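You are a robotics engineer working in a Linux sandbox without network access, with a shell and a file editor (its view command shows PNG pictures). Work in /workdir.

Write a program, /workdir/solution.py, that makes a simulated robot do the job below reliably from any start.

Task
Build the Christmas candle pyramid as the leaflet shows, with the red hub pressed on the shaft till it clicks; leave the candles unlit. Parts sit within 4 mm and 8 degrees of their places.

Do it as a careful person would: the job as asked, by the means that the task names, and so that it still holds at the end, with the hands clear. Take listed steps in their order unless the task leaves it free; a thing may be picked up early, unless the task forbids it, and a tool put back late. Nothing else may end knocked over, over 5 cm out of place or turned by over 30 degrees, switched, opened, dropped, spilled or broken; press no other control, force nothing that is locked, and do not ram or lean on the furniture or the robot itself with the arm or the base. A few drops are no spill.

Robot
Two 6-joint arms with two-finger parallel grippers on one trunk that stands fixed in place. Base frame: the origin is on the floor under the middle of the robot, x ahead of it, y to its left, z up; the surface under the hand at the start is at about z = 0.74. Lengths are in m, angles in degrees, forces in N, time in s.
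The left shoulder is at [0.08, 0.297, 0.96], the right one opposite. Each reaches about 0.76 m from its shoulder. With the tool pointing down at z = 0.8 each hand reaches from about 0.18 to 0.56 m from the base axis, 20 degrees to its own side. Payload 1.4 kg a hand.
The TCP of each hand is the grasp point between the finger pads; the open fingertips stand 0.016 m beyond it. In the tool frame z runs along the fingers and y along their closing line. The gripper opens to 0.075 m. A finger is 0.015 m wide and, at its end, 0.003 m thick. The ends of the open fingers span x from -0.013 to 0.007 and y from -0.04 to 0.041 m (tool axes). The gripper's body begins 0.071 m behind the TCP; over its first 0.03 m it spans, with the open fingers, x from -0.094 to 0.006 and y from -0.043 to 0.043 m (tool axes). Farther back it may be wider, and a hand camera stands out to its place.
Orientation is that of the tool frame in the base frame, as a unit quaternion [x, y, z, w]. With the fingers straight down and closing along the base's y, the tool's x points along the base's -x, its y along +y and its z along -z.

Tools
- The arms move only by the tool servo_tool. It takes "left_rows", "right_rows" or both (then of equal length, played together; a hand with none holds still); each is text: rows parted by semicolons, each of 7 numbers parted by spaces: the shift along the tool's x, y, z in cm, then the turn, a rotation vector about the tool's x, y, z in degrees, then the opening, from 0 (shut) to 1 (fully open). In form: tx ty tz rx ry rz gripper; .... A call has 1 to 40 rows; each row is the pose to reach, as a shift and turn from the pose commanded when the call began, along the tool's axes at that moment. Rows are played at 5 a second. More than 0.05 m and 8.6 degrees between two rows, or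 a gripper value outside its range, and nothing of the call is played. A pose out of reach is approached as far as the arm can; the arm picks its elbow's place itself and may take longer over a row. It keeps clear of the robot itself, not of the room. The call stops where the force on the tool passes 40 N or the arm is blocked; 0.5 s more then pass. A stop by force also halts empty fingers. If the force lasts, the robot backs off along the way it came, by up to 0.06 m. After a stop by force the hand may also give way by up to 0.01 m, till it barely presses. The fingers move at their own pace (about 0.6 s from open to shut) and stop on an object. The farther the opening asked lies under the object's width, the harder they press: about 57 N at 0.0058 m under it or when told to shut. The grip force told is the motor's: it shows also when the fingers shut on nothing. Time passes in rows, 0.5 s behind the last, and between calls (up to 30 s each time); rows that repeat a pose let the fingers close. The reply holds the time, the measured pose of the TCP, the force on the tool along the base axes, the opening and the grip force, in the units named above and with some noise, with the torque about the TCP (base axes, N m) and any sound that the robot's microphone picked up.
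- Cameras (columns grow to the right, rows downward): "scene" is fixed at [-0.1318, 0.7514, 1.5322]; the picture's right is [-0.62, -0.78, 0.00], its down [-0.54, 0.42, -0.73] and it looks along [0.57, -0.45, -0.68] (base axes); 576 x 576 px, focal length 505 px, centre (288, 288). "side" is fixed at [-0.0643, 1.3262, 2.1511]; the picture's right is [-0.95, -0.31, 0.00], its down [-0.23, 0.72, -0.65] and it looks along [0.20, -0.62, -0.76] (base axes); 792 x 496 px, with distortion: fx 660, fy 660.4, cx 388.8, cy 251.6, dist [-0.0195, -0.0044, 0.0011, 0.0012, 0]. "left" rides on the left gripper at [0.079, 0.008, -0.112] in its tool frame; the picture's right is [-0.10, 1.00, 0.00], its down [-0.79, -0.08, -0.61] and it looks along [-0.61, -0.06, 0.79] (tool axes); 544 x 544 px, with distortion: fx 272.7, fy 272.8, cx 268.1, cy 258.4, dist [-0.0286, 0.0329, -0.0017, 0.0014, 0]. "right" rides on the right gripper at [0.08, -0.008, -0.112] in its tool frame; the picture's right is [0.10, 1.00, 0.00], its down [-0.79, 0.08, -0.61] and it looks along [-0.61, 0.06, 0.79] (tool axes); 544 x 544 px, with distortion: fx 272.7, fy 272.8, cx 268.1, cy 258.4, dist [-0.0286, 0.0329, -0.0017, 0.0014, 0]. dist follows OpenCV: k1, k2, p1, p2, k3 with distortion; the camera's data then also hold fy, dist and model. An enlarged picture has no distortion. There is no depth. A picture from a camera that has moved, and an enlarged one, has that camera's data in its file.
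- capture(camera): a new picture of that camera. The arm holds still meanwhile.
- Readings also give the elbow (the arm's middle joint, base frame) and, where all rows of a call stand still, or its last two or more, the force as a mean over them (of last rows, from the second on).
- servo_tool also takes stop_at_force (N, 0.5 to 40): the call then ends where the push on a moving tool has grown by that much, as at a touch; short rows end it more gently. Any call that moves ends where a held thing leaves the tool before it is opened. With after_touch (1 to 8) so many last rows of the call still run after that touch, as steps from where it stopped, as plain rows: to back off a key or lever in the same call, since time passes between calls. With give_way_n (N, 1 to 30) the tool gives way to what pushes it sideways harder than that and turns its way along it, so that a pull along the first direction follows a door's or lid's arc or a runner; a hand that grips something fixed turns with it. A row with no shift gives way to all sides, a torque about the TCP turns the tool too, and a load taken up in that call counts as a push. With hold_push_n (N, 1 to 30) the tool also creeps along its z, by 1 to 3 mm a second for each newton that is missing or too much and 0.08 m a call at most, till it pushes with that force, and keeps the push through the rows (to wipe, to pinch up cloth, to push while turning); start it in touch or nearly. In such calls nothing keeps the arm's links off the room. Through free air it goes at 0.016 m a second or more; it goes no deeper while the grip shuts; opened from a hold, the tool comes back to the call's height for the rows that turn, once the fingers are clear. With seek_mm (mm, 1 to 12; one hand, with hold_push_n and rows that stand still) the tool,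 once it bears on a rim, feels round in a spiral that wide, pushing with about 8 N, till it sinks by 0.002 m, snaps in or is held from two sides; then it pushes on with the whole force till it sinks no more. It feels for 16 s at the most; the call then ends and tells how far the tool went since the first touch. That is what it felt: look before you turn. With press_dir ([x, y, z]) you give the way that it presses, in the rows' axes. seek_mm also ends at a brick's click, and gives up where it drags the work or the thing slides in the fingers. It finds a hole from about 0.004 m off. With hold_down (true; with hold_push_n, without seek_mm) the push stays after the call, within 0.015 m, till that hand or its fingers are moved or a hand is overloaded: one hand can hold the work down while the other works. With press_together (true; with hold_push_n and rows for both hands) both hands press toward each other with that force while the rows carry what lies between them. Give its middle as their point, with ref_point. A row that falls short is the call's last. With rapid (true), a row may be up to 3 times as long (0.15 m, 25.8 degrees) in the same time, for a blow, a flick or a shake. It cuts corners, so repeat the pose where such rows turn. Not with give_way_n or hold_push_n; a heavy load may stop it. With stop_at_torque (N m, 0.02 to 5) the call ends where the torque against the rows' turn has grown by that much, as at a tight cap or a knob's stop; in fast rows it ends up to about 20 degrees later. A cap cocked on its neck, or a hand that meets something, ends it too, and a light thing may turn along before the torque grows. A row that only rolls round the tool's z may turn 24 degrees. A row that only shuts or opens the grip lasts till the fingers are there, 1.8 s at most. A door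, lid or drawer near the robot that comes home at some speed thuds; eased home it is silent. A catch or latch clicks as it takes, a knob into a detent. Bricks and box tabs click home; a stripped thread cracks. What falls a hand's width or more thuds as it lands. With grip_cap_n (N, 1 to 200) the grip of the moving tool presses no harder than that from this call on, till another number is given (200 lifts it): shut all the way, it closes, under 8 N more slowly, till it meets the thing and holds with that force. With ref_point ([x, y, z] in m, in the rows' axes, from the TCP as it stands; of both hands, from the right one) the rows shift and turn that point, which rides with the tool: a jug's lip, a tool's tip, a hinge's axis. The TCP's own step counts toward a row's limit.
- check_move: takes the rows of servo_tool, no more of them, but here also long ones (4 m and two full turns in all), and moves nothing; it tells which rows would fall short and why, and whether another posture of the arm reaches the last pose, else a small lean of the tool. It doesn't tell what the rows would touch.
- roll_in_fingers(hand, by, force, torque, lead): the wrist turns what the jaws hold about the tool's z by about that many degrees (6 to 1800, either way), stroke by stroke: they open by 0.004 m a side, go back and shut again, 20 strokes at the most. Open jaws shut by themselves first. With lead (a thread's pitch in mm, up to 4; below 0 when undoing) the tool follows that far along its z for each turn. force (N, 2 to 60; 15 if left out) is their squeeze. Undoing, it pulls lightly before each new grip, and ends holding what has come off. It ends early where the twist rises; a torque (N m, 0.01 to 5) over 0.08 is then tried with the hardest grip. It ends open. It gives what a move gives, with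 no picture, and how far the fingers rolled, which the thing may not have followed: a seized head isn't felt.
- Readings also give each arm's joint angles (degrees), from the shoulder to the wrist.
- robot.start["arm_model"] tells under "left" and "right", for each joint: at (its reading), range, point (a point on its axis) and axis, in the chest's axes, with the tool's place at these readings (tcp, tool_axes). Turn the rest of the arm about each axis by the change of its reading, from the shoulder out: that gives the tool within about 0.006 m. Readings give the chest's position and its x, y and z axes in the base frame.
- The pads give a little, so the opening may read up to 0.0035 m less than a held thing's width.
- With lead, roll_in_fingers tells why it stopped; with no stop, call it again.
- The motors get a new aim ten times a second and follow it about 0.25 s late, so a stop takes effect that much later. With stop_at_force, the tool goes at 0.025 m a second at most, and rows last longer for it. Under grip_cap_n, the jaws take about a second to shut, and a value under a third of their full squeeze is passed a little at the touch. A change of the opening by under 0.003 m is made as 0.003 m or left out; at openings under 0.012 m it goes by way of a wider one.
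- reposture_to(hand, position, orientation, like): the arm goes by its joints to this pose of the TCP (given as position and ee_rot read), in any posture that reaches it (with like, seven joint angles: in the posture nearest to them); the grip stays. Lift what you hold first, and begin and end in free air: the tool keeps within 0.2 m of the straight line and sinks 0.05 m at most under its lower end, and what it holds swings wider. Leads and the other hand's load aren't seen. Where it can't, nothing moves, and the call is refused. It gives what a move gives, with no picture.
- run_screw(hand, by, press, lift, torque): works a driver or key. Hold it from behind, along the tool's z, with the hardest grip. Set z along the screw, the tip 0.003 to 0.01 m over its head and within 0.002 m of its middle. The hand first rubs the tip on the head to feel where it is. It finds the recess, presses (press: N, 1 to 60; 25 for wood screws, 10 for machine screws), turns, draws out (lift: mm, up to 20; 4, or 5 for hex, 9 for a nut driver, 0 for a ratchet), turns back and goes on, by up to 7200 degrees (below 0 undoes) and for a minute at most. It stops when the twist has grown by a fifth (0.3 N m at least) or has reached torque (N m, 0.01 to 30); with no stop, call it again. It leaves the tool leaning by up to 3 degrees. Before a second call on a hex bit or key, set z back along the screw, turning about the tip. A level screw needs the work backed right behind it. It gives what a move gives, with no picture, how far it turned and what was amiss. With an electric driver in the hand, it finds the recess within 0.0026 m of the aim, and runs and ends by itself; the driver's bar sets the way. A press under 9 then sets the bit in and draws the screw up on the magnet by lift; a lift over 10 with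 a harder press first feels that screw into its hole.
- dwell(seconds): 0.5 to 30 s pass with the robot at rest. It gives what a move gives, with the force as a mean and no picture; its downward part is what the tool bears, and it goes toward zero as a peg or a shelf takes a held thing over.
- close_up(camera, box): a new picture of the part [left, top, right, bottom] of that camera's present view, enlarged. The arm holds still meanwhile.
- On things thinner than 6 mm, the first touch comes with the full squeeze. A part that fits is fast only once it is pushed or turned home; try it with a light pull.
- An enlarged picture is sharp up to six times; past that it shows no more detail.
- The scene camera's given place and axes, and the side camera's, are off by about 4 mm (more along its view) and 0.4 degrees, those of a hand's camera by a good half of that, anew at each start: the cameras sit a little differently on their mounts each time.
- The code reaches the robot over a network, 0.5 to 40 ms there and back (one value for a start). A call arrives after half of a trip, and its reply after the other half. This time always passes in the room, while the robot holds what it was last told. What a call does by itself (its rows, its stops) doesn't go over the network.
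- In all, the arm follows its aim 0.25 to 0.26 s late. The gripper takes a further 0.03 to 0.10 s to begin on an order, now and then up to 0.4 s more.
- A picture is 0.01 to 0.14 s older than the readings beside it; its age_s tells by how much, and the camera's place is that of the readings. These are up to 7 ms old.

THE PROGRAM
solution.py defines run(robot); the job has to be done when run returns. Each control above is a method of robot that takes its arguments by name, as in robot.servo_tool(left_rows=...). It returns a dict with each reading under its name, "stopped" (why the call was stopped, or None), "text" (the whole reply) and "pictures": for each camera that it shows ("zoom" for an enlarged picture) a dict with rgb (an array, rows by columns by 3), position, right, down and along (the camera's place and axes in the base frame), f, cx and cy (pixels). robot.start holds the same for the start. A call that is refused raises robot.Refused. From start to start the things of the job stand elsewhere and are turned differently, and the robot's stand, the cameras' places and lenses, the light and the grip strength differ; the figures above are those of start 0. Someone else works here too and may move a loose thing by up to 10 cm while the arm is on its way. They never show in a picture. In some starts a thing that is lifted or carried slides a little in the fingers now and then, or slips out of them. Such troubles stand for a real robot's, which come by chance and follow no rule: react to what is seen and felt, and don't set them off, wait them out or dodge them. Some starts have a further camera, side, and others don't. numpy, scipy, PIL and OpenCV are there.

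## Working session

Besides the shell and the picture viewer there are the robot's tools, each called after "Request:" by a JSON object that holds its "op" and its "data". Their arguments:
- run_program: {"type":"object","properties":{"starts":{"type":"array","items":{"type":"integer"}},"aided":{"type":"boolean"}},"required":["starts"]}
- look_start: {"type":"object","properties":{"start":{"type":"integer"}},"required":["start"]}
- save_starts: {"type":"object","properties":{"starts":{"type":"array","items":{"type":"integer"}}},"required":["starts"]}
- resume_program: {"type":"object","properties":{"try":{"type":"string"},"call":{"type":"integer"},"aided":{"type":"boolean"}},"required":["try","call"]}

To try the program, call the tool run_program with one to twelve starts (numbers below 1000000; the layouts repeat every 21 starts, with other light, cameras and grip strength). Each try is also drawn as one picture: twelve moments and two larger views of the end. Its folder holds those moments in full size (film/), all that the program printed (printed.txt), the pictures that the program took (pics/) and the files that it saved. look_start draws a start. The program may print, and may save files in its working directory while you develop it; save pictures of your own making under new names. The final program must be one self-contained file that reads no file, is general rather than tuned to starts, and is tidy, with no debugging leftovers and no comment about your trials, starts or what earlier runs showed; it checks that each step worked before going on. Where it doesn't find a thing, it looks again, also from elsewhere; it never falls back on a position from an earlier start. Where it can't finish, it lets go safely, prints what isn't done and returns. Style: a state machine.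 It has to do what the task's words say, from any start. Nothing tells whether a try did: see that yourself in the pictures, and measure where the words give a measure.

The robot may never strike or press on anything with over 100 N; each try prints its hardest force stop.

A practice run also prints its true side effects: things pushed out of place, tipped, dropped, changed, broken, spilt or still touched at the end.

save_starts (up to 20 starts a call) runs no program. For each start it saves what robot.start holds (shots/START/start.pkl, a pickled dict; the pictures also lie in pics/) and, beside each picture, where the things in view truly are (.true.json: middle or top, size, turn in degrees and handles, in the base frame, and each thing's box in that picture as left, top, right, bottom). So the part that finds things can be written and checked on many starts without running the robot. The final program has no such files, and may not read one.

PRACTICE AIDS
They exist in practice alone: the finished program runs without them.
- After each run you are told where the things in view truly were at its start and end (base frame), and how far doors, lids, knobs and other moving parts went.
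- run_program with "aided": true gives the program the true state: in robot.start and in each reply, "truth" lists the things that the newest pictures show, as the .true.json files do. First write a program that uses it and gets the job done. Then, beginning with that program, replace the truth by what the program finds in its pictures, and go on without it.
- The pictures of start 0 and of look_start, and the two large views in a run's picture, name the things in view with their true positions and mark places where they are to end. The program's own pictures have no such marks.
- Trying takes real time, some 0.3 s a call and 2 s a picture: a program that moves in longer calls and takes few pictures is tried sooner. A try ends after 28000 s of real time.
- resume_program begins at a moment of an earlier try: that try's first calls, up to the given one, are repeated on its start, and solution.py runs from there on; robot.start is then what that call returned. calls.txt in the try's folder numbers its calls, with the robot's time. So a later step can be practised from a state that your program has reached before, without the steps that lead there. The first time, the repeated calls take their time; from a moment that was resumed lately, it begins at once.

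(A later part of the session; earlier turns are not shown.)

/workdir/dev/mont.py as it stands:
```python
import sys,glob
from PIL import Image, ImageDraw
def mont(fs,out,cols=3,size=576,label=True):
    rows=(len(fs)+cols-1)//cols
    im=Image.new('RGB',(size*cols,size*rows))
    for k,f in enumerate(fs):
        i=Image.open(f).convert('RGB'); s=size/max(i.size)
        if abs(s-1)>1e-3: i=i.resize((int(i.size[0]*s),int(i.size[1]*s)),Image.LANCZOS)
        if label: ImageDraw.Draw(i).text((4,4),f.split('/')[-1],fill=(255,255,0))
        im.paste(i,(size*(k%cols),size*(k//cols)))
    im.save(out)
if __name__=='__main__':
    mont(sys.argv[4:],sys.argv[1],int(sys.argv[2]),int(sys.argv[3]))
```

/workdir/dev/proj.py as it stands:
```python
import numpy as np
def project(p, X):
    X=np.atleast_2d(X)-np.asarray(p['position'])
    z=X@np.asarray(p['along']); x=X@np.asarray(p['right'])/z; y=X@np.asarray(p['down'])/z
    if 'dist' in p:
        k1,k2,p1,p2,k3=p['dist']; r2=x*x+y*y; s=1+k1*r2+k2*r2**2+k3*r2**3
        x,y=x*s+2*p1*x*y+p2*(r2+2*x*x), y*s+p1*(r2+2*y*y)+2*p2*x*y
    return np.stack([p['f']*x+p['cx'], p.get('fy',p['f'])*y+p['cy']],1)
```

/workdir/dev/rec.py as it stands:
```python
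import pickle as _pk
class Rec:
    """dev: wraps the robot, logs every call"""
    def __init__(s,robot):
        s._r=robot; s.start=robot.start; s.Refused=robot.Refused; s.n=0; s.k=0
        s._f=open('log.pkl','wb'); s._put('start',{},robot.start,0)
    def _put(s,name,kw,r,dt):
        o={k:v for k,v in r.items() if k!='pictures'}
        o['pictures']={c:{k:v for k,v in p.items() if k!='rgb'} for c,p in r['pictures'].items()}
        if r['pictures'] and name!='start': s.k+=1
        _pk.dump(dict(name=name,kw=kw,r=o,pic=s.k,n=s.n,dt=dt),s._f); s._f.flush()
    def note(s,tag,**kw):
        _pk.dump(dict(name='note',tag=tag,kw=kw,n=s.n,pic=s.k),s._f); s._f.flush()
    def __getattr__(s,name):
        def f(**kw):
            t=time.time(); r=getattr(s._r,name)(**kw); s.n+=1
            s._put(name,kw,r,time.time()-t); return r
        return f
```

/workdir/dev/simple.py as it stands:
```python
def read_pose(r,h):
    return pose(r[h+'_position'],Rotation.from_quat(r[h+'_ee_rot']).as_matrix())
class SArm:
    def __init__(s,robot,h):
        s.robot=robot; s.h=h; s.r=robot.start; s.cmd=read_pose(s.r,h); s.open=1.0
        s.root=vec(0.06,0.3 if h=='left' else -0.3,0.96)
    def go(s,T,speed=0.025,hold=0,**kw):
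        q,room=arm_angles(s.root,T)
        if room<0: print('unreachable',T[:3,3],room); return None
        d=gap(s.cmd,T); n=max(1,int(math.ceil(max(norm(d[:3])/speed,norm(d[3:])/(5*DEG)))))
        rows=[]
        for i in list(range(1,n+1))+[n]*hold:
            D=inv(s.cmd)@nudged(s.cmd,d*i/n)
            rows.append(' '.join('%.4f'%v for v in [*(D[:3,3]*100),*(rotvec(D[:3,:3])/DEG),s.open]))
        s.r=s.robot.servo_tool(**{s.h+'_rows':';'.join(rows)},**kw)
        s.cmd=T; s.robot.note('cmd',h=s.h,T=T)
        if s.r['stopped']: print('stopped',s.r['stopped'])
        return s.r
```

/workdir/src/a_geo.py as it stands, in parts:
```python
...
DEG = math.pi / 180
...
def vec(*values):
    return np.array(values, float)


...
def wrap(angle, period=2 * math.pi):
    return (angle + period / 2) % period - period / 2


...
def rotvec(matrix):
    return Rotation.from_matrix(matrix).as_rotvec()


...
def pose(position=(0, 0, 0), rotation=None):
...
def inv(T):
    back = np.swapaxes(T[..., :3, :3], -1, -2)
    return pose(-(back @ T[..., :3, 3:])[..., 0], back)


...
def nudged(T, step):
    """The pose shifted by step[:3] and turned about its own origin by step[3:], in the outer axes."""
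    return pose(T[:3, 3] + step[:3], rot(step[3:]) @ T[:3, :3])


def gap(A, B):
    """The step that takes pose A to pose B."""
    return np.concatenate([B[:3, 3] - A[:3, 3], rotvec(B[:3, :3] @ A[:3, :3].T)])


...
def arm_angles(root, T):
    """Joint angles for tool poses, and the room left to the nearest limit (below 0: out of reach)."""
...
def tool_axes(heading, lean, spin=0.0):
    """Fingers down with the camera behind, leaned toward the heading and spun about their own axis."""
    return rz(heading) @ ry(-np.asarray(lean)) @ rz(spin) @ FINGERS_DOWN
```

Request:
{"op": "run_program", "data": {"starts": [9,18]}}

```text
start 9: the program ran to its end; ended at 318 s after 378 calls; force stops 0; side effects: none; picture: runs/008_start9/film.png
truly, at the start (base frame, m): eight-sided pyramid base middle [0.52, 0.06, 0.758], turned -90.0 degrees; white turntable middle [0.565, -0.259, 0.84], turned -90.0 degrees; wooden snowman middle [0.325, 0.208, 0.778], turned -14.0 degrees; wooden fir tree middle [0.29, 0.139, 0.773], turned -115.0 degrees; wooden fir tree middle [0.314, -0.174, 0.782], turned -164.0 degrees; turned pillar middle [0.432, -0.078, 0.819], turned -90.0 degrees; turned pillar middle [0.432, -0.124, 0.819], turned -90.0 degrees; turned pillar middle [0.432, -0.17, 0.819], turned -90.0 degrees; turned pillar middle [0.432, -0.216, 0.819], turned -90.0 degrees; top cross middle [0.565, -0.132, 0.761], turned -90.0 degrees; fan paddle middle [0.349, 0.436, 0.756], turned -48.0 degrees; fan paddle middle [0.433, 0.305, 0.771], turned -90.0 degrees; fan paddle middle [0.433, 0.23, 0.771], turned -90.0 degrees; fan paddle middle [0.495, 0.384, 0.771], turned 118.0 degrees; fan paddle middle [0.569, 0.305, 0.771], turned -90.0 degrees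; fan paddle middle [0.569, 0.23, 0.771], turned -90.0 degrees
truly, at the end (base frame, m): eight-sided pyramid base middle [0.52, 0.06, 0.758], turned -90.0 degrees; white turntable middle [0.565, -0.259, 0.84], turned -90.0 degrees; wooden snowman middle [0.325, 0.208, 0.778], turned -14.0 degrees; wooden fir tree middle [0.29, 0.139, 0.773], turned -115.0 degrees; wooden fir tree middle [0.314, -0.174, 0.782], turned -164.0 degrees; turned pillar middle [0.432, -0.078, 0.819], turned -90.0 degrees; turned pillar middle [0.432, -0.124, 0.819], turned -90.0 degrees; turned pillar middle [0.432, -0.17, 0.819], turned -90.0 degrees; turned pillar middle [0.432, -0.216, 0.819], turned -90.0 degrees; top cross middle [0.565, -0.132, 0.761], turned -90.0 degrees; fan paddle middle [0.349, 0.436, 0.756], turned -48.0 degrees; fan paddle middle [0.433, 0.305, 0.771], turned -90.0 degrees; fan paddle middle [0.433, 0.23, 0.771], turned -90.0 degrees; fan paddle middle [0.495, 0.384, 0.771], turned 118.0 degrees; fan paddle middle [0.569, 0.305, 0.771], turned -90.0 degrees; fan paddle middle [0.569, 0.23, 0.771], turned -90.0 degrees
unreachable [0.47 0.02 0.97] -0.5324129493471217
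unreachable [0.47 0.02 0.97] -0.5324129493471217
unreachable [ 0.38442352 -0.28422145  1.04080836] -0.10441543029446926

start 18: the program ran to its end; ended at 314 s after 378 calls; force stops 0; side effects: none; picture: runs/008_start18/film.png
truly, at the start (base frame, m): eight-sided pyramid base middle [0.57, 0.06, 0.758], turned -90.0 degrees; white turntable middle [0.615, -0.259, 0.84], turned -90.0 degrees; wooden snowman middle [0.364, 0.377, 0.778], turned 36.0 degrees; wooden fir tree middle [0.336, 0.134, 0.773], turned 179.0 degrees; wooden fir tree middle [0.347, 0.053, 0.773], turned 54.0 degrees; turned pillar middle [0.482, -0.078, 0.819], turned -90.0 degrees; turned pillar middle [0.482, -0.124, 0.819], turned -90.0 degrees; turned pillar middle [0.482, -0.17, 0.819], turned -90.0 degrees; turned pillar middle [0.482, -0.216, 0.819], turned -90.0 degrees; top cross middle [0.615, -0.132, 0.761], turned -90.0 degrees; fan paddle middle [0.472, 0.391, 0.772], turned 80.0 degrees; fan paddle middle [0.483, 0.305, 0.771], turned -90.0 degrees; fan paddle middle [0.483, 0.23, 0.771], turned -90.0 degrees; fan paddle middle [0.619, 0.38, 0.771], turned -90.0 degrees; fan paddle middle [0.619, 0.305, 0.771], turned -90.0 degrees; fan paddle middle [0.619, 0.23, 0.771], turned -90.0 degrees
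truly, at the end (base frame, m): eight-sided pyramid base middle [0.57, 0.06, 0.758], turned -90.0 degrees; white turntable middle [0.615, -0.259, 0.84], turned -90.0 degrees; wooden snowman middle [0.364, 0.377, 0.778], turned 36.0 degrees; wooden fir tree middle [0.336, 0.134, 0.773], turned 179.0 degrees; wooden fir tree middle [0.347, 0.053, 0.773], turned 54.0 degrees; turned pillar middle [0.482, -0.078, 0.819], turned -90.0 degrees; turned pillar middle [0.482, -0.124, 0.819], turned -90.0 degrees; turned pillar middle [0.482, -0.17, 0.819], turned -90.0 degrees; turned pillar middle [0.482, -0.216, 0.819], turned -90.0 degrees; top cross middle [0.615, -0.132, 0.761], turned -90.0 degrees; fan paddle middle [0.472, 0.391, 0.772], turned 80.0 degrees; fan paddle middle [0.483, 0.305, 0.771], turned -90.0 degrees; fan paddle middle [0.483, 0.23, 0.771], turned -90.0 degrees; fan paddle middle [0.619, 0.38, 0.771], turned -90.0 degrees; fan paddle middle [0.619, 0.305, 0.771], turned -90.0 degrees; fan paddle middle [0.619, 0.23, 0.771], turned -90.0 degrees
unreachable [0.47 0.02 0.97] -0.5324129493471217
unreachable [0.47 0.02 0.97] -0.5324129493471217
unreachable [ 0.38442352 -0.28422145  1.04080836] -0.10441543029446926
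```

```bash
cd /workdir; ls runs; ls -la --time-style=full-iso runs/008_start9 runs/008_start18 | grep -v "^total"
```

```text
003_start5
004_start9
005_start9
006_start15
006_start37
007_start19
008_start18
008_start9
runs/008_start18:
drwxr-xr-x  4 agent agent    4096 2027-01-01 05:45:57.233974766 +0000 .
drwxr-xr-x 10 agent agent    4096 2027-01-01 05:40:44.973959838 +0000 ..
-rw-r--r--  1 agent agent    8133 1970-01-01 00:00:00.000000000 +0000 calls.txt
drwxr-xr-x  2 agent agent    4096 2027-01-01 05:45:57.205974765 +0000 film
-rw-r--r--  1 agent agent 1349141 1970-01-01 00:00:00.000000000 +0000 film.png
-rw-r--r--  1 agent agent  677312 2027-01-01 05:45:46.580228935 +0000 log.pkl
drwxr-xr-x  2 agent agent   12288 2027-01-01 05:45:45.243160132 +0000 pics
-rw-r--r--  1 agent agent     169 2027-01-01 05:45:45.253974193 +0000 printed.txt
-rw-r--r--  1 agent agent    9116 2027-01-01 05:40:43.961740949 +0000 solution.py

runs/008_start9:
drwxr-xr-x  4 agent agent    4096 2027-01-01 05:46:06.141975192 +0000 .
drwxr-xr-x 10 agent agent    4096 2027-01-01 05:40:44.973959838 +0000 ..
-rw-r--r--  1 agent agent    8133 1970-01-01 00:00:00.000000000 +0000 calls.txt
drwxr-xr-x  2 agent agent    4096 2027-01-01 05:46:06.121975191 +0000 film
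-rw-r--r--  1 agent agent 1259889 1970-01-01 00:00:00.000000000 +0000 film.png
-rw-r--r--  1 agent agent  690676 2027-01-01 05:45:55.505056754 +0000 log.pkl
drwxr-xr-x  2 agent agent   12288 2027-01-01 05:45:53.998315008 +0000 pics
-rw-r--r--  1 agent agent     169 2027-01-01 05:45:54.005974612 +0000 printed.txt
-rw-r--r--  1 agent agent    9116 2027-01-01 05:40:44.977898433 +0000 solution.py
```

```bash
cd /workdir; df -h . | tail -1; du -sh runs; cat > dev/logs.py <<'E'
import pickle, glob, numpy as np, cv2
def load(run):
    out=[]
    with open(f'{run}/log.pkl','rb') as f:
        while True:
            try: out.append(pickle.load(f))
            except (EOFError,pickle.UnpicklingError): break
    return out
def pic(run,e,cam=None):
    cam=cam or list(e['r']['pictures'])[0]
    p=dict(e['r']['pictures'][cam])
    p['rgb']=cv2.imread(f"{run}/pics/{e['pic']:03d}_{cam}.png")[:,:,::-1].copy()
    return p
E
python3 - <<'E'
exec(open('/workdir/src/a_geo.py').read())
exec(open('/workdir/dev/simple.py').read())
import sys; sys.path.insert(0,'dev')
from logs import *
np.set_printoptions(precision=2,suppress=True,linewidth=170)
L=load('runs/008_start9')
for nm in ('servo_tool','capture','close_up'):
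    print(nm,np.mean([e['dt'] for e in L if e['name']==nm]))
x=[(e['kw'].get('left_rows',e['kw'].get('right_rows')).count(';')+1,e['dt']) for e in L if e['name']=='servo_tool']
print(np.polyfit(*np.array(x).T,1))
last=None;fine=False;k=0
for e in L:
    if e['name']=='servo_tool': last=e['r']
    if e['name']=='note':
        if e['tag']=='fine': fine=True;T0=None;print('fine')
        if e['tag']=='end': break
        if e['tag']=='cmd':
            h=e['kw']['h'];T=e['kw']['T'];M=read_pose(last,h);g=gap(T,M);k+=1
            if fine:
                if T0 is None: T0=T
                print((T[:3,3]-T0[:3,3])*1000,(M[:3,3]-T0[:3,3])*1000,g[3:]/DEG,last[h+'_contact_force'])
            elif k%5==0: print(h,T[:3,3],g[:3]*1000,g[3:]/DEG,last[h+'_contact_force'],last[h+'_wrist_torque'])
E
python3 dev/mont.py tmp/a.png 4 400 $(ls runs/008_start9/pics/0{01,04,07,10,13,16,19,22}_left.png)
```

```text
/dev/vda        252G  1.8G   80G   3% /
175M	runs
servo_tool 1.0031559145128406
capture 0.670387061436971
close_up 0.48763294766346615
[0.14 0.39]
left [0.52 0.1  0.93] [-1.37  1.1   1.24] [0.42 0.09 0.43] [-8.3, 3.0, -2.4] [-0.02, -0.04, 0.01]
left [0.36 0.1  0.97] [-0.05  1.87 -1.5 ] [0.38 0.14 0.61] [4.8, -2.7, 1.5] [0.05, 0.01, 0.05]
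left [ 0.37 -0.06  0.99] [ 0.5  -0.08  0.79] [-0.31  0.06  0.16] [-5.0, 5.9, -3.3] [-0.09, 0.02, 0.01]
left [0.53 0.23 0.97] [-0.88 -0.96 -1.1 ] [-0.36  0.17  0.19] [8.1, -1.4, 2.4] [0.0, 0.05, -0.02]
left [0.53 0.22 0.95] [-0.68  0.93  0.68] [ 0.09 -0.06  0.21] [-8.6, 0.8, -2.8] [0.02, -0.08, 0.04]
left [0.5  0.29 0.97] [-0.64 -0.04 -0.7 ] [-0.09 -0.04  0.29] [6.6, 0.5, 2.3] [-0.03, 0.04, 0.04]
left [0.47 0.25 0.93] [-1.91  1.19  1.86] [0.32 0.18 0.49] [-7.7, 0.4, -2.1] [0.04, -0.01, 0.05]
left [0.42 0.22 0.97] [0.32 1.15 1.3 ] [ 0.34 -0.57 -0.11] [-1.2, 0.6, -0.8] [0.05, -0.09, 0.01]
left [0.53 0.27 0.93] [-2.49  0.92  0.04] [-0.09  0.2   0.51] [-5.4, 1.0, -2.2] [0.0, 0.03, 0.04]
left [0.35 0.07 0.97] [0.46 2.42 1.9 ] [-0.09 -0.19 -0.38] [-5.1, 4.0, -1.9] [0.03, -0.08, -0.03]
left [0.36 0.08 0.96] [ 0.24 -0.03  0.16] [ 0.21 -0.39 -0.27] [-5.7, 4.0, -1.7] [0.01, -0.05, -0.01]
left [0.4  0.17 0.97] [ 1.32 -0.96 -1.7 ] [-0.23  0.21 -0.19] [4.9, -2.1, 0.7] [-0.07, -0.03, -0.06]
fine
[0. 0. 0.] [-0.8  1.8  1.3] [-0.09  0.15 -0.24] [3.0, -1.7, 1.9]
[1. 0. 0.] [0.4 1.  1.9] [-0.15 -0.19 -0.23] [2.7, -0.7, 0.8]
[2. 0. 0.] [0.5 1.3 1.4] [-0.13 -0.07 -0.23] [-4.3, 2.5, -0.5]
[3. 0. 0.] [2.4 1.4 1.6] [-0.14 -0.07 -0.12] [-7.9, 3.0, -1.9]
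[4. 0. 0.] [2.8 1.2 2. ] [-0.17 -0.18 -0.12] [-5.2, 1.5, -0.7]
[5. 0. 0.] [4.9 0.7 1.5] [-0.2  -0.29 -0.01] [-5.2, 3.0, -0.2]
[6. 0. 0.] [5.5 0.4 0.9] [-0.2  -0.29 -0.01] [-6.4, 2.2, -1.7]
[5. 0. 0.] [5.3 0.  0.9] [-0.19 -0.29 -0.12] [-1.6, -0.4, 0.5]
[4. 0. 0.] [4.8 0.5 0.4] [-0.14 -0.07 -0.12] [2.4, -0.9, 0.9]
[3. 0. 0.] [ 2.6  0.1 -0.9] [-0.11  0.04 -0.24] [4.8, -3.0, 0.7]
[2. 0. 0.] [ 2.6  0.1 -0.9] [-0.09  0.15 -0.24] [4.3, -1.9, 0.7]
[1. 0. 0.] [ 0.1  1.3 -1.5] [ 0.09  0.35 -0.34] [5.3, -1.8, 0.2]
[0. 0. 0.] [-0.8  0.9 -1. ] [ 0.09  0.35 -0.34] [4.5, -2.2, 0.8]
[-1.  0.  0.] [-1.9  1.1 -0.6] [ 0.09  0.35 -0.34] [5.5, -2.2, 1.0]
[-2.  0.  0.] [-2.5  0.9  0.1] [-0.05  0.26 -0.35] [6.5, -3.0, 0.4]
[0. 0. 0.] [-0.5  0.8  1.7] [-0.13 -0.07 -0.23] [-4.2, 2.1, -1.2]
[0. 0. 0.] [-0.5  0.8  1.7] [-0.15 -0.19 -0.23] [-4.2, 1.6, -0.6]
[0. 1. 0.] [0.1 1.7 1.6] [-0.16 -0.07 -0.01] [-1.3, 1.5, 1.5]
[0. 2. 0.] [0.1 1.7 1.6] [-0.16 -0.07 -0.01] [-0.6, 0.6, 0.6]
[0. 3. 0.] [-1.1  3.3 -0.2] [-0.01  0.15  0.13] [3.6, -1.5, 1.1]
[0. 4. 0.] [-1.2  4.7 -1.1] [0.01 0.26 0.13] [3.7, -2.8, -0.1]
[0. 5. 0.] [-1.5  5.7 -1.4] [0.03 0.37 0.13] [4.5, -2.3, 0.9]
[0. 6. 0.] [-1.5  5.7 -1.4] [0.03 0.37 0.13] [5.0, -2.6, 1.1]
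[0. 5. 0.] [-1.3  5.2 -0.9] [0.01 0.26 0.13] [-1.3, 0.2, -2.7]
[0. 4. 0.] [-1.9  4.1 -0.6] [0.01 0.26 0.13] [4.1, -2.3, 1.1]
[0. 3. 0.] [-1.3  3.8 -0.5] [-0.01  0.15  0.13] [-2.1, 2.2, -0.7]
[0. 2. 0.] [-0.3  2.1  1. ] [-0.18 -0.18 -0.01] [1.7, -0.5, 0.9]
[0. 1. 0.] [0.2 1.3 1. ] [-0.17 -0.18 -0.12] [-4.6, 3.4, -0.5]
[0. 0. 0.] [0.2 1.3 1.1] [-0.17 -0.18 -0.12] [-4.2, 1.9, -0.3]
[ 0. -1.  0.] [ 0.4 -0.5  1.3] [-0.29 -0.27 -0.24] [-1.2, 2.1, 0.5]
[ 0. -2.  0.] [-0.3 -0.6  0.6] [-0.12 -0.08 -0.35] [0.2, 0.3, 1.3]
[0. 0. 0.] [-0.4  0.4  0.1] [-0.11  0.04 -0.24] [1.9, -0.9, 1.5]
[0. 0. 0.] [-0.4  0.4  0.1] [-0.11  0.04 -0.24] [1.4, -0.6, 1.4]
[0. 0. 1.] [-0.2  0.3  0.9] [-0.13 -0.07 -0.23] [-2.6, 1.0, -0.9]
[0. 0. 2.] [0.6 0.7 2. ] [-0.17 -0.18 -0.12] [-4.8, 2.6, -2.4]
[0. 0. 3.] [1.  0.2 3.5] [-0.19 -0.29 -0.12] [-4.5, 1.9, -1.2]
[0. 0. 4.] [0.5 0.7 4.2] [-0.14 -0.07 -0.12] [-2.0, 2.1, -1.5]
[0. 0. 5.] [1.2 0.2 6.1] [-0.19 -0.29 -0.12] [3.7, -1.3, 1.2]
[0. 0. 6.] [0.5 0.3 6.5] [-0.14 -0.07 -0.12] [-1.9, 0.9, -2.0]
[0. 0. 5.] [ 0.4 -0.1  5.8] [-0.13 -0.07 -0.23] [-4.0, 1.0, -0.6]
[0. 0. 4.] [ 0.2 -0.1  5.3] [-0.13 -0.07 -0.23] [1.1, -1.0, 2.1]
[0. 0. 3.] [-0.5  0.   4.7] [-0.13 -0.07 -0.23] [0.9, -0.2, 1.8]
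[0. 0. 2.] [-1.3  0.7  2.3] [ 0.03  0.13 -0.23] [3.7, -1.6, 1.6]
[0. 0. 1.] [-1.5  1.1  0.5] [ 0.05  0.24 -0.23] [-1.9, 1.5, -1.1]
[0. 0. 0.] [-1.5  1.1  0.5] [ 0.05  0.24 -0.23] [0.6, -0.2, 0.2]
[ 0.  0. -1.] [-0.8  0.7 -0.4] [-0.11  0.04 -0.24] [0.3, -0.3, 0.3]
[ 0.  0. -2.] [-0.8  0.7 -0.5] [-0.11  0.04 -0.24] [0.7, -0.9, 0.8]
[0. 0. 0.] [0.2 0.  1. ] [-0.13 -0.07 -0.23] [-4.2, 2.4, -1.5]ls: cannot access 'runs/008_start9/pics/001_left.png': No such file or directory
ls: cannot access 'runs/008_start9/pics/004_left.png': No such file or directory
ls: cannot access 'runs/008_start9/pics/007_left.png': No such file or directory
ls: cannot access 'runs/008_start9/pics/010_left.png': No such file or directory
ls: cannot access 'runs/008_start9/pics/013_left.png': No such file or directory
ls: cannot access 'runs/008_start9/pics/022_left.png': No such file or directory
```

View /workdir/tmp/a.png

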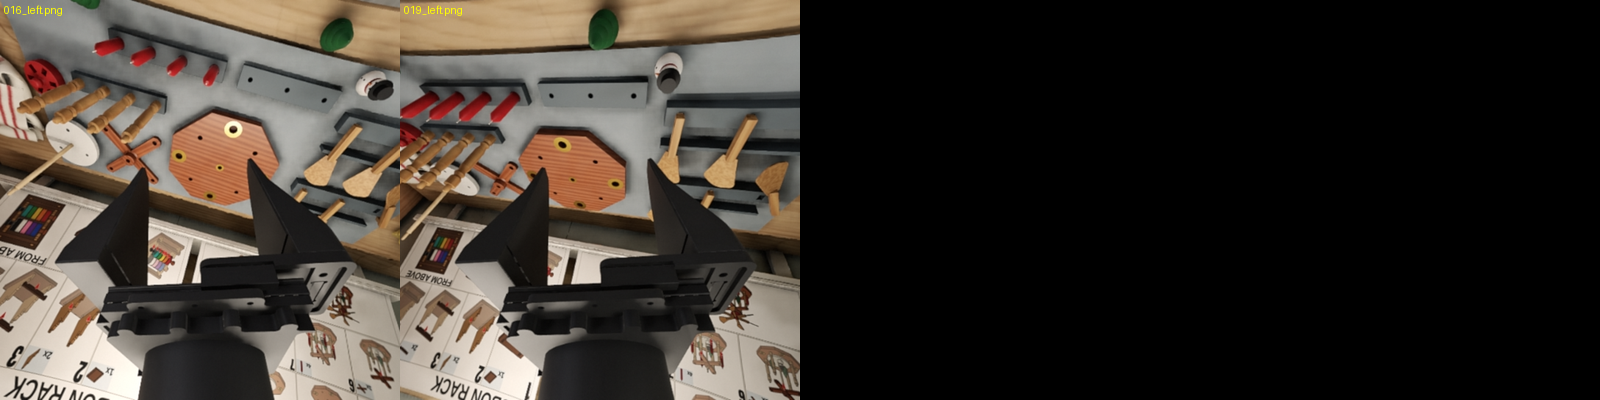

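```bash
cd /workdir; sed -i "s/{e\['pic'\]:03d}/{e['n']:03d}/" dev/logs.py; cat > dev/jq.py <<'E'
exec(open('/workdir/src/a_geo.py').read())
exec(open('/workdir/dev/simple.py').read())
import sys; sys.path.insert(0,'/workdir/dev')
from logs import *
np.set_printoptions(precision=2,suppress=True,linewidth=190)
def campose(p): 
    R=np.array([p['right'],p['down'],p['along']]).T
    u,s,v=np.linalg.svd(R); return pose(p['position'],u@v)
ROOT=dict(left=vec(.06,.3,.96),right=vec(.06,-.3,.96))
E
python3 - <<'E'
exec(open('/workdir/dev/jq.py').read())
L=load('runs/008_start9')
# mount
for h in ('left','right'):
  Ms=[];last=None
  for e in L:
    if e['name']=='servo_tool': last=e['r']
    if e['name']=='capture' and e['kw']['camera']==h:
        Ms.append(inv(read_pose(last,h))@campose(e['r']['pictures'][h]))
  g=np.array([gap(Ms[0],M) for M in Ms]); M=nudged(Ms[0],g.mean(0)); print(h,np.round(M[:3,3]*1000,2),np.round(rotvec(M[:3,:3]),4).tolist(),g.std(0)*1000)
  if h=='left': ML=M
fine=False;q0=None;qp=None
for e in L:
    if e['name']=='note':
        if e['tag']=='fine': fine=True
        if e['tag']=='end': break
        if e['tag']=='cmd': T=e['kw']['T']
    if e['name'] in('close_up',) and fine:
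        M=campose(e['r']['pictures']['zoom'])@inv(ML)
        qc=arm_angles(ROOT['left'],T)[0]/DEG; qm=arm_angles(ROOT['left'],M)[0]/DEG
        if q0 is None: q0=qc
        print(qc-q0,qm-q0,qm-qc)
E
```

```text
left [  79.5     7.08 -111.65] [-0.4976, -0.5469, 1.6014] [0.64 0.32 0.21 0.97 1.25 1.02]
right [  80.18   -8.25 -112.56] [-0.5349, -0.4833, 1.4148] [0.52 0.61 0.25 0.96 1.06 0.73]
[0. 0. 0. 0. 0. 0.] [ 0.14 -0.29  0.15  0.22 -0.12 -0.33] [ 0.14 -0.29  0.15  0.22 -0.12 -0.33]
[ 0.05  0.24 -0.41  0.16 -0.01 -0.05] [ 0.1  -0.17 -0.15  0.18 -0.12 -0.31] [ 0.04 -0.41  0.26  0.02 -0.1  -0.26]
[ 0.11  0.49 -0.82  0.33 -0.03 -0.11] [ 0.15 -0.11 -0.14  0.18 -0.13 -0.34] [ 0.04 -0.6   0.68 -0.15 -0.1  -0.23]
[ 0.16  0.74 -1.23  0.49 -0.04 -0.16] [ 0.25  0.23 -0.75  0.3  -0.14 -0.36] [ 0.09 -0.51  0.48 -0.2  -0.09 -0.2 ]
[ 0.22  0.99 -1.65  0.66 -0.05 -0.21] [ 0.25  0.23 -0.83  0.29 -0.13 -0.36] [ 0.04 -0.76  0.82 -0.37 -0.08 -0.14]
[ 0.27  1.24 -2.07  0.83 -0.07 -0.26] [ 0.34  0.67 -1.38  0.34 -0.13 -0.35] [ 0.07 -0.56  0.69 -0.49 -0.07 -0.08]
[ 0.33  1.49 -2.49  1.   -0.08 -0.32] [ 0.33  0.92 -1.71  0.43 -0.11 -0.31] [-0.   -0.57  0.79 -0.57 -0.03  0.  ]
[ 0.27  1.24 -2.07  0.83 -0.07 -0.26] [ 0.27  0.9  -1.68  0.41 -0.1  -0.31] [-0.   -0.33  0.39 -0.42 -0.04 -0.04]
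[ 0.22  0.99 -1.65  0.66 -0.05 -0.21] [ 0.3   0.85 -1.48  0.4  -0.13 -0.37] [ 0.08 -0.13  0.17 -0.26 -0.08 -0.15]
[ 0.16  0.74 -1.23  0.49 -0.04 -0.16] [ 0.13  0.75 -1.09  0.39 -0.1  -0.33] [-0.04  0.01  0.14 -0.1  -0.06 -0.17]
[ 0.11  0.49 -0.82  0.33 -0.03 -0.11] [ 0.13  0.76 -1.1   0.4  -0.11 -0.34] [ 0.02  0.27 -0.28  0.08 -0.08 -0.23]
[ 0.05  0.24 -0.41  0.16 -0.01 -0.05] [ 0.13  0.31 -0.27  0.28 -0.11 -0.35] [ 0.08  0.07  0.14  0.12 -0.1  -0.3 ]
[0. 0. 0. 0. 0. 0.] [ 0.05  0.06  0.1   0.16 -0.12 -0.28] [ 0.05  0.06  0.1   0.16 -0.12 -0.28]
[-0.05 -0.24  0.4  -0.16  0.01  0.05] [ 0.   -0.19  0.41  0.1  -0.11 -0.22] [ 0.06  0.05  0.01  0.26 -0.12 -0.27]
[-0.11 -0.48  0.8  -0.32  0.03  0.11] [-0.02 -0.48  0.71 -0.03 -0.12 -0.22] [ 0.09  0.01 -0.1   0.29 -0.15 -0.33]
[0. 0. 0. 0. 0. 0.] [ 0.05 -0.34  0.18  0.03 -0.11 -0.19] [ 0.05 -0.34  0.18  0.03 -0.11 -0.19]
[0. 0. 0. 0. 0. 0.] [ 0.05 -0.34  0.18  0.02 -0.11 -0.19] [ 0.05 -0.34  0.18  0.02 -0.11 -0.19]
[ 0.11 -0.12  0.2  -0.08 -0.03 -0.11] [ 0.18 -0.34  0.19 -0.01 -0.11 -0.2 ] [ 0.07 -0.22 -0.01  0.08 -0.09 -0.09]
[ 0.23 -0.24  0.39 -0.16 -0.06 -0.22] [ 0.18 -0.33  0.19  0.   -0.11 -0.2 ] [-0.04 -0.09 -0.21  0.16 -0.06  0.02]
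[ 0.34 -0.35  0.59 -0.24 -0.08 -0.33] [ 0.32 -0.48  0.85 -0.22 -0.15 -0.22] [-0.02 -0.12  0.26  0.02 -0.06  0.11]
[ 0.45 -0.47  0.78 -0.32 -0.11 -0.44] [ 0.48 -0.5   1.01 -0.26 -0.14 -0.24] [ 0.03 -0.03  0.23  0.05 -0.02  0.2 ]
[ 0.57 -0.59  0.98 -0.39 -0.14 -0.55] [ 0.54 -0.7   1.47 -0.5  -0.14 -0.25] [-0.02 -0.12  0.49 -0.1  -0.    0.3 ]
[ 0.68 -0.7   1.17 -0.47 -0.17 -0.66] [ 0.54 -0.7   1.46 -0.49 -0.14 -0.25] [-0.14  0.01  0.3  -0.02  0.03  0.41]
[ 0.57 -0.59  0.98 -0.39 -0.14 -0.55] [ 0.5  -0.63  1.2  -0.38 -0.12 -0.27] [-0.06 -0.04  0.22  0.01  0.02  0.28]
[ 0.45 -0.47  0.78 -0.32 -0.11 -0.44] [ 0.4  -0.67  1.27 -0.42 -0.13 -0.27] [-0.05 -0.2   0.49 -0.1  -0.01  0.17]
[ 0.34 -0.35  0.59 -0.24 -0.08 -0.33] [ 0.35 -0.6   1.12 -0.44 -0.14 -0.27] [ 0.02 -0.25  0.53 -0.21 -0.06  0.06]
[ 0.23 -0.24  0.39 -0.16 -0.06 -0.22] [ 0.23 -0.61  0.77 -0.41 -0.12 -0.26] [ 0.   -0.37  0.37 -0.25 -0.06 -0.04]
[ 0.11 -0.12  0.2  -0.08 -0.03 -0.11] [ 0.15 -0.43  0.56 -0.41 -0.12 -0.23] [ 0.04 -0.32  0.36 -0.33 -0.09 -0.12]
[0. 0. 0. 0. 0. 0.] [ 0.14 -0.41  0.49 -0.37 -0.12 -0.23] [ 0.14 -0.41  0.49 -0.37 -0.12 -0.23]
[-0.11  0.12 -0.2   0.08  0.03  0.11] [-0.01 -0.17 -0.02 -0.17 -0.12 -0.19] [ 0.1  -0.29  0.18 -0.25 -0.14 -0.3 ]
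[-0.22  0.24 -0.4   0.16  0.06  0.22] [-0.06 -0.19  0.15 -0.19 -0.11 -0.16] [ 0.17 -0.43  0.55 -0.36 -0.16 -0.38]
[0. 0. 0. 0. 0. 0.] [ 0.03 -0.29  0.44 -0.28 -0.11 -0.18] [ 0.03 -0.29  0.44 -0.28 -0.11 -0.18]
[0. 0. 0. 0. 0. 0.] [ 0.03 -0.29  0.44 -0.27 -0.1  -0.18] [ 0.03 -0.29  0.44 -0.27 -0.1  -0.18]
[ 0.   -0.01 -0.21  0.22  0.    0.  ] [ 0.02 -0.29  0.31 -0.18 -0.1  -0.17] [ 0.02 -0.28  0.52 -0.4  -0.1  -0.17]
[ 0.   -0.02 -0.42  0.44  0.    0.  ] [ 0.08 -0.25 -0.02  0.   -0.11 -0.17] [ 0.08 -0.23  0.4  -0.44 -0.11 -0.17]
[ 0.   -0.03 -0.63  0.66  0.    0.  ] [ 0.07 -0.18 -0.51  0.32 -0.12 -0.18] [ 0.07 -0.15  0.12 -0.34 -0.12 -0.18]
[ 0.   -0.04 -0.85  0.88  0.    0.  ] [ 0.07 -0.24 -0.48  0.52 -0.1  -0.17] [ 0.07 -0.21  0.37 -0.37 -0.1  -0.17]
[ 0.   -0.04 -1.06  1.11  0.    0.  ] [ 0.08 -0.3  -0.85  0.74 -0.11 -0.18] [ 0.08 -0.25  0.21 -0.37 -0.11 -0.18]
[ 0.   -0.05 -1.28  1.33  0.    0.  ] [ 0.11 -0.24 -0.99  1.02 -0.11 -0.2 ] [ 0.11 -0.19  0.29 -0.31 -0.11 -0.2 ]
[ 0.   -0.04 -1.06  1.11  0.    0.  ] [ 0.   -0.2  -1.03  1.02 -0.1  -0.16] [ 0.   -0.16  0.03 -0.09 -0.1  -0.16]
[ 0.   -0.04 -0.85  0.88  0.    0.  ] [ 0.01 -0.21 -0.89  0.93 -0.1  -0.17] [ 0.01 -0.17 -0.05  0.04 -0.1  -0.17]
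[ 0.   -0.03 -0.63  0.66  0.    0.  ] [ 0.02 -0.15 -0.76  0.87 -0.11 -0.19] [ 0.02 -0.12 -0.13  0.2  -0.11 -0.19]
[ 0.   -0.02 -0.42  0.44  0.    0.  ] [-0.   -0.28 -0.03  0.48 -0.11 -0.17] [-0.   -0.26  0.39  0.04 -0.11 -0.17]
[ 0.   -0.01 -0.21  0.22  0.    0.  ] [ 0.03 -0.25  0.27  0.2  -0.11 -0.16] [ 0.03 -0.24  0.48 -0.02 -0.11 -0.16]
[0. 0. 0. 0. 0. 0.] [ 0.03 -0.26  0.26  0.21 -0.11 -0.17] [ 0.03 -0.26  0.26  0.21 -0.11 -0.17]
[ 0.    0.01  0.21 -0.22  0.    0.  ] [ 0.03 -0.21  0.48 -0.23 -0.11 -0.14] [ 0.03 -0.22  0.27 -0.01 -0.11 -0.14]
[ 0.    0.02  0.41 -0.44  0.    0.  ] [ 0.02 -0.2   0.47 -0.21 -0.11 -0.15] [ 0.02 -0.22  0.05  0.23 -0.11 -0.15]
[0. 0. 0. 0. 0. 0.] [ 0.01 -0.18  0.07 -0.08 -0.11 -0.16] [ 0.01 -0.18  0.07 -0.08 -0.11 -0.16]
```

```bash
cd /workdir; cat > dev/expB.py <<'E'
def proj0(p,X):
    X=np.asarray(X)-p['position']; z=X@p['along']
    return p['f']*(X@p['right'])/z+p['cx'], p['f']*(X@p['down'])/z+p['cy'], z
def run(robot):
    robot=Rec(robot)
    L=SArm(robot,'left'); R=SArm(robot,'right')
    for a,sg in ((L,1),(R,-1)):
        a.go(pose((0.25,0.3*sg,1.0),tool_axes(0,0)))
        a.go(pose((0.17,0.47*sg,1.03),tool_axes(sg*0.9,0)))
    p=robot.capture(camera='scene')['pictures']['scene']
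    T=robot.start['truth']
    c=[t for t in T if 'base' in t['name']][0]['centre']
    pts=[np.add(c,(x,y,0.02)) for x in (-.14,-.02,.08) for y in (-.31,-.19,-.06,.06,.19,.32)]
    pts+=[np.add(c,(.045,-.32,0.13)),np.add(c,(-.088,-.2,.09))]
    pts+=[t['centre'] for t in T if 'wooden' in t['name'] or t['tilt']>3]
    for X in pts:
        u,v,z=proj0(p,X); h=max(48,int(0.085*p['f']/z))
        u=min(max(u,h),576-h); v=min(max(v,h),576-h)
        robot.close_up(camera='scene', box=[int(u-h),int(v-h),int(u+h),int(v+h)])
E
cat src/a_geo.py dev/rec.py dev/simple.py dev/expB.py > solution.py
```

```text
(no output)
```

Request:
{"op": "run_program", "data": {"starts": [37,6,13,17], "aided": true}}

```text
start 37: the program ran to its end; ended at 11 s after 30 calls; force stops 0; side effects: none; picture: runs/009_start37/film.png
truly, at the start (base frame, m): eight-sided pyramid base middle [0.57, 0.01, 0.758], turned -90.0 degrees; white turntable middle [0.615, -0.309, 0.84], turned -90.0 degrees; wooden snowman middle [0.651, 0.195, 0.778], turned -158.0 degrees; wooden fir tree middle [0.446, 0.129, 0.764], turned 114.0 degrees; wooden fir tree middle [0.408, 0.01, 0.785], turned -90.0 degrees; turned pillar middle [0.482, -0.128, 0.819], turned -90.0 degrees; turned pillar middle [0.482, -0.174, 0.819], turned -90.0 degrees; turned pillar middle [0.482, -0.22, 0.819], turned -90.0 degrees; turned pillar middle [0.482, -0.266, 0.819], turned -90.0 degrees; top cross middle [0.615, -0.182, 0.761], turned -90.0 degrees; fan paddle middle [0.468, 0.344, 0.771], turned 56.0 degrees; fan paddle middle [0.483, 0.255, 0.771], turned -90.0 degrees; fan paddle middle [0.548, 0.169, 0.767], turned -93.0 degrees; fan paddle middle [0.619, 0.33, 0.771], turned -90.0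 degrees; fan paddle middle [0.619, 0.255, 0.771], turned -90.0 degrees; fan paddle middle [0.348, 0.228, 0.751], turned -156.0 degrees
truly, at the end (base frame, m): eight-sided pyramid base middle [0.57, 0.01, 0.758], turned -90.0 degrees; white turntable middle [0.615, -0.309, 0.84], turned -90.0 degrees; wooden snowman middle [0.651, 0.195, 0.778], turned -158.0 degrees; wooden fir tree middle [0.446, 0.129, 0.764], turned 114.0 degrees; wooden fir tree middle [0.408, 0.01, 0.785], turned -90.0 degrees; turned pillar middle [0.482, -0.128, 0.819], turned -90.0 degrees; turned pillar middle [0.482, -0.174, 0.819], turned -90.0 degrees; turned pillar middle [0.482, -0.22, 0.819], turned -90.0 degrees; turned pillar middle [0.482, -0.266, 0.819], turned -90.0 degrees; top cross middle [0.615, -0.182, 0.761], turned -90.0 degrees; fan paddle middle [0.468, 0.344, 0.771], turned 56.0 degrees; fan paddle middle [0.483, 0.255, 0.771], turned -90.0 degrees; fan paddle middle [0.548, 0.169, 0.767], turned -93.0 degrees; fan paddle middle [0.619, 0.33, 0.771], turned -90.0 degrees; fan paddle middle [0.619, 0.255, 0.771], turned -90.0 degrees; fan paddle middle [0.348, 0.228, 0.751], turned -156.0 degrees

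start 6: the program ran to its end; ended at 10 s after 31 calls; force stops 0; side effects: armoire drawer5 is still touched; picture: runs/009_start6/film.png
truly, at the start (base frame, m): eight-sided pyramid base middle [0.57, 0.16, 0.758], turned -90.0 degrees; white turntable middle [0.615, -0.159, 0.84], turned -90.0 degrees; wooden snowman middle [0.338, 0.232, 0.769], turned -125.0 degrees; wooden fir tree middle [0.369, 0.319, 0.782], turned -43.0 degrees; wooden fir tree middle [0.386, -0.074, 0.782], turned 1.0 degrees; turned pillar middle [0.482, 0.022, 0.819], turned -90.0 degrees; turned pillar middle [0.482, -0.024, 0.819], turned -90.0 degrees; turned pillar middle [0.482, -0.07, 0.819], turned -90.0 degrees; turned pillar middle [0.482, -0.116, 0.819], turned -90.0 degrees; top cross middle [0.615, -0.032, 0.761], turned -90.0 degrees; fan paddle middle [0.482, 0.48, 0.771], turned -90.0 degrees; fan paddle middle [0.322, 0.446, 0.745], turned -35.0 degrees; fan paddle middle [0.482, 0.33, 0.771], turned -90.0 degrees; fan paddle middle [0.635, 0.496, 0.762], turned 65.0 degrees; fan paddle middle [0.618, 0.405, 0.771], turned -90.0 degrees; fan paddle middle [0.461, 0.397, 0.77], turned -93.0 degrees
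truly, at the end (base frame, m): eight-sided pyramid base middle [0.57, 0.16, 0.758], turned -90.0 degrees; white turntable middle [0.615, -0.159, 0.84], turned -90.0 degrees; wooden snowman middle [0.338, 0.232, 0.769], turned -125.0 degrees; wooden fir tree middle [0.369, 0.319, 0.782], turned -43.0 degrees; wooden fir tree middle [0.386, -0.074, 0.782], turned 1.0 degrees; turned pillar middle [0.482, 0.022, 0.819], turned -90.0 degrees; turned pillar middle [0.482, -0.024, 0.819], turned -90.0 degrees; turned pillar middle [0.482, -0.07, 0.819], turned -90.0 degrees; turned pillar middle [0.482, -0.116, 0.819], turned -90.0 degrees; top cross middle [0.615, -0.032, 0.761], turned -90.0 degrees; fan paddle middle [0.482, 0.48, 0.771], turned -90.0 degrees; fan paddle middle [0.322, 0.446, 0.745], turned -35.0 degrees; fan paddle middle [0.482, 0.33, 0.771], turned -90.0 degrees; fan paddle middle [0.635, 0.496, 0.762], turned 65.0 degrees; fan paddle middle [0.618, 0.405, 0.771], turned -90.0 degrees; fan paddle middle [0.461, 0.397, 0.77], turned -93.0 degrees
stopped stopped in row 7 (right hand): the arm was blocked (forearm on something outside); the commanded pose is now the measured one

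start 13: the program ran to its end; ended at 9 s after 32 calls; force stops 0; side effects: none; picture: runs/009_start13/film.png
truly, at the start (base frame, m): eight-sided pyramid base middle [0.571, 0.108, 0.758], turned -88.0 degrees; white turntable middle [0.629, -0.209, 0.84], turned -88.0 degrees; wooden snowman middle [0.407, 0.158, 0.781], turned -88.0 degrees; wooden fir tree middle [0.351, 0.414, 0.782], turned 114.0 degrees; wooden fir tree middle [0.368, 0.017, 0.782], turned 108.0 degrees; turned pillar middle [0.488, -0.033, 0.819], turned -88.0 degrees; turned pillar middle [0.49, -0.079, 0.819], turned -88.0 degrees; turned pillar middle [0.492, -0.125, 0.819], turned -88.0 degrees; turned pillar middle [0.494, -0.171, 0.819], turned -88.0 degrees; top cross middle [0.623, -0.082, 0.761], turned -88.0 degrees; fan paddle middle [0.407, 0.507, 0.756], turned -25.0 degrees; fan paddle middle [0.474, 0.349, 0.771], turned -88.0 degrees; fan paddle middle [0.338, 0.285, 0.752], turned -65.0 degrees; fan paddle middle [0.607, 0.43, 0.771], turned -88.0 degrees; fan paddle middle [0.642, 0.355, 0.762], turned -98.0 degrees; fan paddle middle [0.538, 0.258, 0.761], turned 40.0 degrees
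truly, at the end (base frame, m): eight-sided pyramid base middle [0.571, 0.108, 0.758], turned -88.0 degrees; white turntable middle [0.629, -0.209, 0.84], turned -88.0 degrees; wooden snowman middle [0.407, 0.158, 0.781], turned -88.0 degrees; wooden fir tree middle [0.351, 0.414, 0.782], turned 114.0 degrees; wooden fir tree middle [0.368, 0.017, 0.782], turned 108.0 degrees; turned pillar middle [0.488, -0.033, 0.819], turned -88.0 degrees; turned pillar middle [0.49, -0.079, 0.819], turned -88.0 degrees; turned pillar middle [0.492, -0.125, 0.819], turned -88.0 degrees; turned pillar middle [0.494, -0.171, 0.819], turned -88.0 degrees; top cross middle [0.623, -0.082, 0.761], turned -88.0 degrees; fan paddle middle [0.407, 0.507, 0.756], turned -25.0 degrees; fan paddle middle [0.474, 0.349, 0.771], turned -88.0 degrees; fan paddle middle [0.338, 0.285, 0.752], turned -65.0 degrees; fan paddle middle [0.607, 0.43, 0.771], turned -88.0 degrees; fan paddle middle [0.642, 0.355, 0.762], turned -98.0 degrees; fan paddle middle [0.538, 0.258, 0.761], turned 40.0 degrees
stopped stopped in row 10 (right hand): the arm was blocked (forearm on something outside); the commanded pose is now the measured one

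start 17: the program ran to its end; ended at 10 s after 30 calls; force stops 0; side effects: none; picture: runs/009_start17/film.png
truly, at the start (base frame, m): eight-sided pyramid base middle [0.47, 0.06, 0.758], turned -90.0 degrees; white turntable middle [0.515, -0.259, 0.84], turned -90.0 degrees; wooden snowman middle [0.238, 0.16, 0.769], turned 105.0 degrees; wooden fir tree middle [0.279, 0.412, 0.782], turned 91.0 degrees; wooden fir tree middle [0.248, 0.069, 0.773], turned 178.0 degrees; turned pillar middle [0.382, -0.078, 0.819], turned -90.0 degrees; turned pillar middle [0.382, -0.124, 0.819], turned -90.0 degrees; turned pillar middle [0.382, -0.17, 0.819], turned -90.0 degrees; turned pillar middle [0.382, -0.216, 0.819], turned -90.0 degrees; top cross middle [0.515, -0.132, 0.761], turned -90.0 degrees; fan paddle middle [0.383, 0.38, 0.771], turned -90.0 degrees; fan paddle middle [0.383, 0.305, 0.771], turned -90.0 degrees; fan paddle middle [0.383, 0.23, 0.771], turned -90.0 degrees; fan paddle middle [0.535, 0.392, 0.767], turned -56.0 degrees; fan paddle middle [0.519, 0.305, 0.771], turned -90.0 degrees; fan paddle middle [0.542, 0.201, 0.756], turned -87.0 degrees
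truly, at the end (base frame, m): eight-sided pyramid base middle [0.47, 0.06, 0.758], turned -90.0 degrees; white turntable middle [0.515, -0.259, 0.84], turned -90.0 degrees; wooden snowman middle [0.238, 0.16, 0.769], turned 105.0 degrees; wooden fir tree middle [0.279, 0.412, 0.782], turned 91.0 degrees; wooden fir tree middle [0.248, 0.069, 0.773], turned 178.0 degrees; turned pillar middle [0.382, -0.078, 0.819], turned -90.0 degrees; turned pillar middle [0.382, -0.124, 0.819], turned -90.0 degrees; turned pillar middle [0.382, -0.17, 0.819], turned -90.0 degrees; turned pillar middle [0.382, -0.216, 0.819], turned -90.0 degrees; top cross middle [0.515, -0.132, 0.761], turned -90.0 degrees; fan paddle middle [0.383, 0.38, 0.771], turned -90.0 degrees; fan paddle middle [0.383, 0.305, 0.771], turned -90.0 degrees; fan paddle middle [0.383, 0.23, 0.771], turned -90.0 degrees; fan paddle middle [0.535, 0.392, 0.767], turned -56.0 degrees; fan paddle middle [0.519, 0.305, 0.771], turned -90.0 degrees; fan paddle middle [0.542, 0.201, 0.756], turned -87.0 degrees
stopped stopped in row 11 (right hand): the arm was blocked (forearm on something outside); the commanded pose is now the measured one
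```

```bash
cd /workdir; for d in runs/009_*; do stat -c '%y %n' $d/solution.py $d/log.pkl; done
```

```text
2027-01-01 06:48:26.348243207 +0000 runs/009_start13/solution.py
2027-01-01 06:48:47.706155018 +0000 runs/009_start13/log.pkl
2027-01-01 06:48:24.546673113 +0000 runs/009_start17/solution.py
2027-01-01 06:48:45.062154892 +0000 runs/009_start17/log.pkl
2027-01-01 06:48:26.039128717 +0000 runs/009_start37/solution.py
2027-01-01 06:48:47.058154987 +0000 runs/009_start37/log.pkl
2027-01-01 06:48:25.934153977 +0000 runs/009_start6/solution.py
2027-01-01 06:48:49.218155091 +0000 runs/009_start6/log.pkl
```

```bash
cd /workdir; cat > dev/ortho.py <<'E'
exec(open('/workdir/dev/jq.py').read())
from proj import project
def ortho(pics,z,x0,x1,y0,y1,res,org=(0,0),grid=0.01):
    # image: columns = -y (left is +y), rows = -x (top is far)
    xs=np.arange(x1,x0,-res); ys=np.arange(y1,y0,-res)
    X,Y=np.meshgrid(xs,ys,indexing='ij')
    P=np.stack([X+org[0],Y+org[1],X*0+z],-1).reshape(-1,3)
    out=np.zeros(X.shape+(3,),np.uint8); best=np.full(X.shape,-1e9)
    for p in pics:
        uv=(project(p,P)-0.5).reshape(X.shape+(2,)).astype(np.float32); h,w=p['rgb'].shape[:2]
        m=np.minimum(np.minimum(uv[...,0],w-1-uv[...,0]),np.minimum(uv[...,1],h-1-uv[...,1]))
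        im=cv2.remap(p['rgb'],uv[...,0],uv[...,1],cv2.INTER_LINEAR)
        k=(m>0)&(m>best); out[k]=im[k]; best[k]=m[k]
    if grid:
        for x in np.arange(np.ceil(x0/grid)*grid,x1,grid):
            r=int(round((x1-x)/res)); big=abs(wrap(x,grid*5))<1e-6
            if 0<=r<len(xs): out[r,::(2 if big else 6)]=(0,255,255)
            if big: cv2.putText(out,'%d'%round(x*1000),(2,r-2),0,0.4,(255,255,0))
        for y in np.arange(np.ceil(y0/grid)*grid,y1,grid):
            c=int(round((y1-y)/res)); big=abs(wrap(y,grid*5))<1e-6
            if 0<=c<len(ys): out[::(2 if big else 6),c]=(0,255,255)
            if big: cv2.putText(out,'%d'%round(y*1000),(c+2,12),0,0.4,(255,255,0))
    return out
def save(f,im): cv2.imwrite(f,np.ascontiguousarray(im[:,:,::-1]))
E
python3 - <<'E'
exec(open('/workdir/dev/ortho.py').read())
run='runs/009_start37'; L=load(run)
P=[pic(run,e) for e in L if e['name']=='close_up']
o=ortho(P,0.763,-.24,.15,-.40,.42,0.00043,(0.57,0.01))
save('tmp/a.png',o)
E
```

```text
[ WARN:0@0.167] global loadsave.cpp:275 findDecoder imread_('runs/009_start37/pics/006_zoom.png'): can't open/read file: check file path/integrity
Traceback (most recent call last):
  File "<stdin>", line 3, in <module>
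  File "/workdir/dev/logs.py", line 12, in pic
    p['rgb']=cv2.imread(f"{run}/pics/{e['n']:03d}_{cam}.png")[:,:,::-1].copy()
             ~~~~~~~~~~~~~~~~~~~~~~~~~~~~~~~~~~~~~~~~~~~~~~~~^^^^^^^^^^
TypeError: 'NoneType' object is not subscriptable
```

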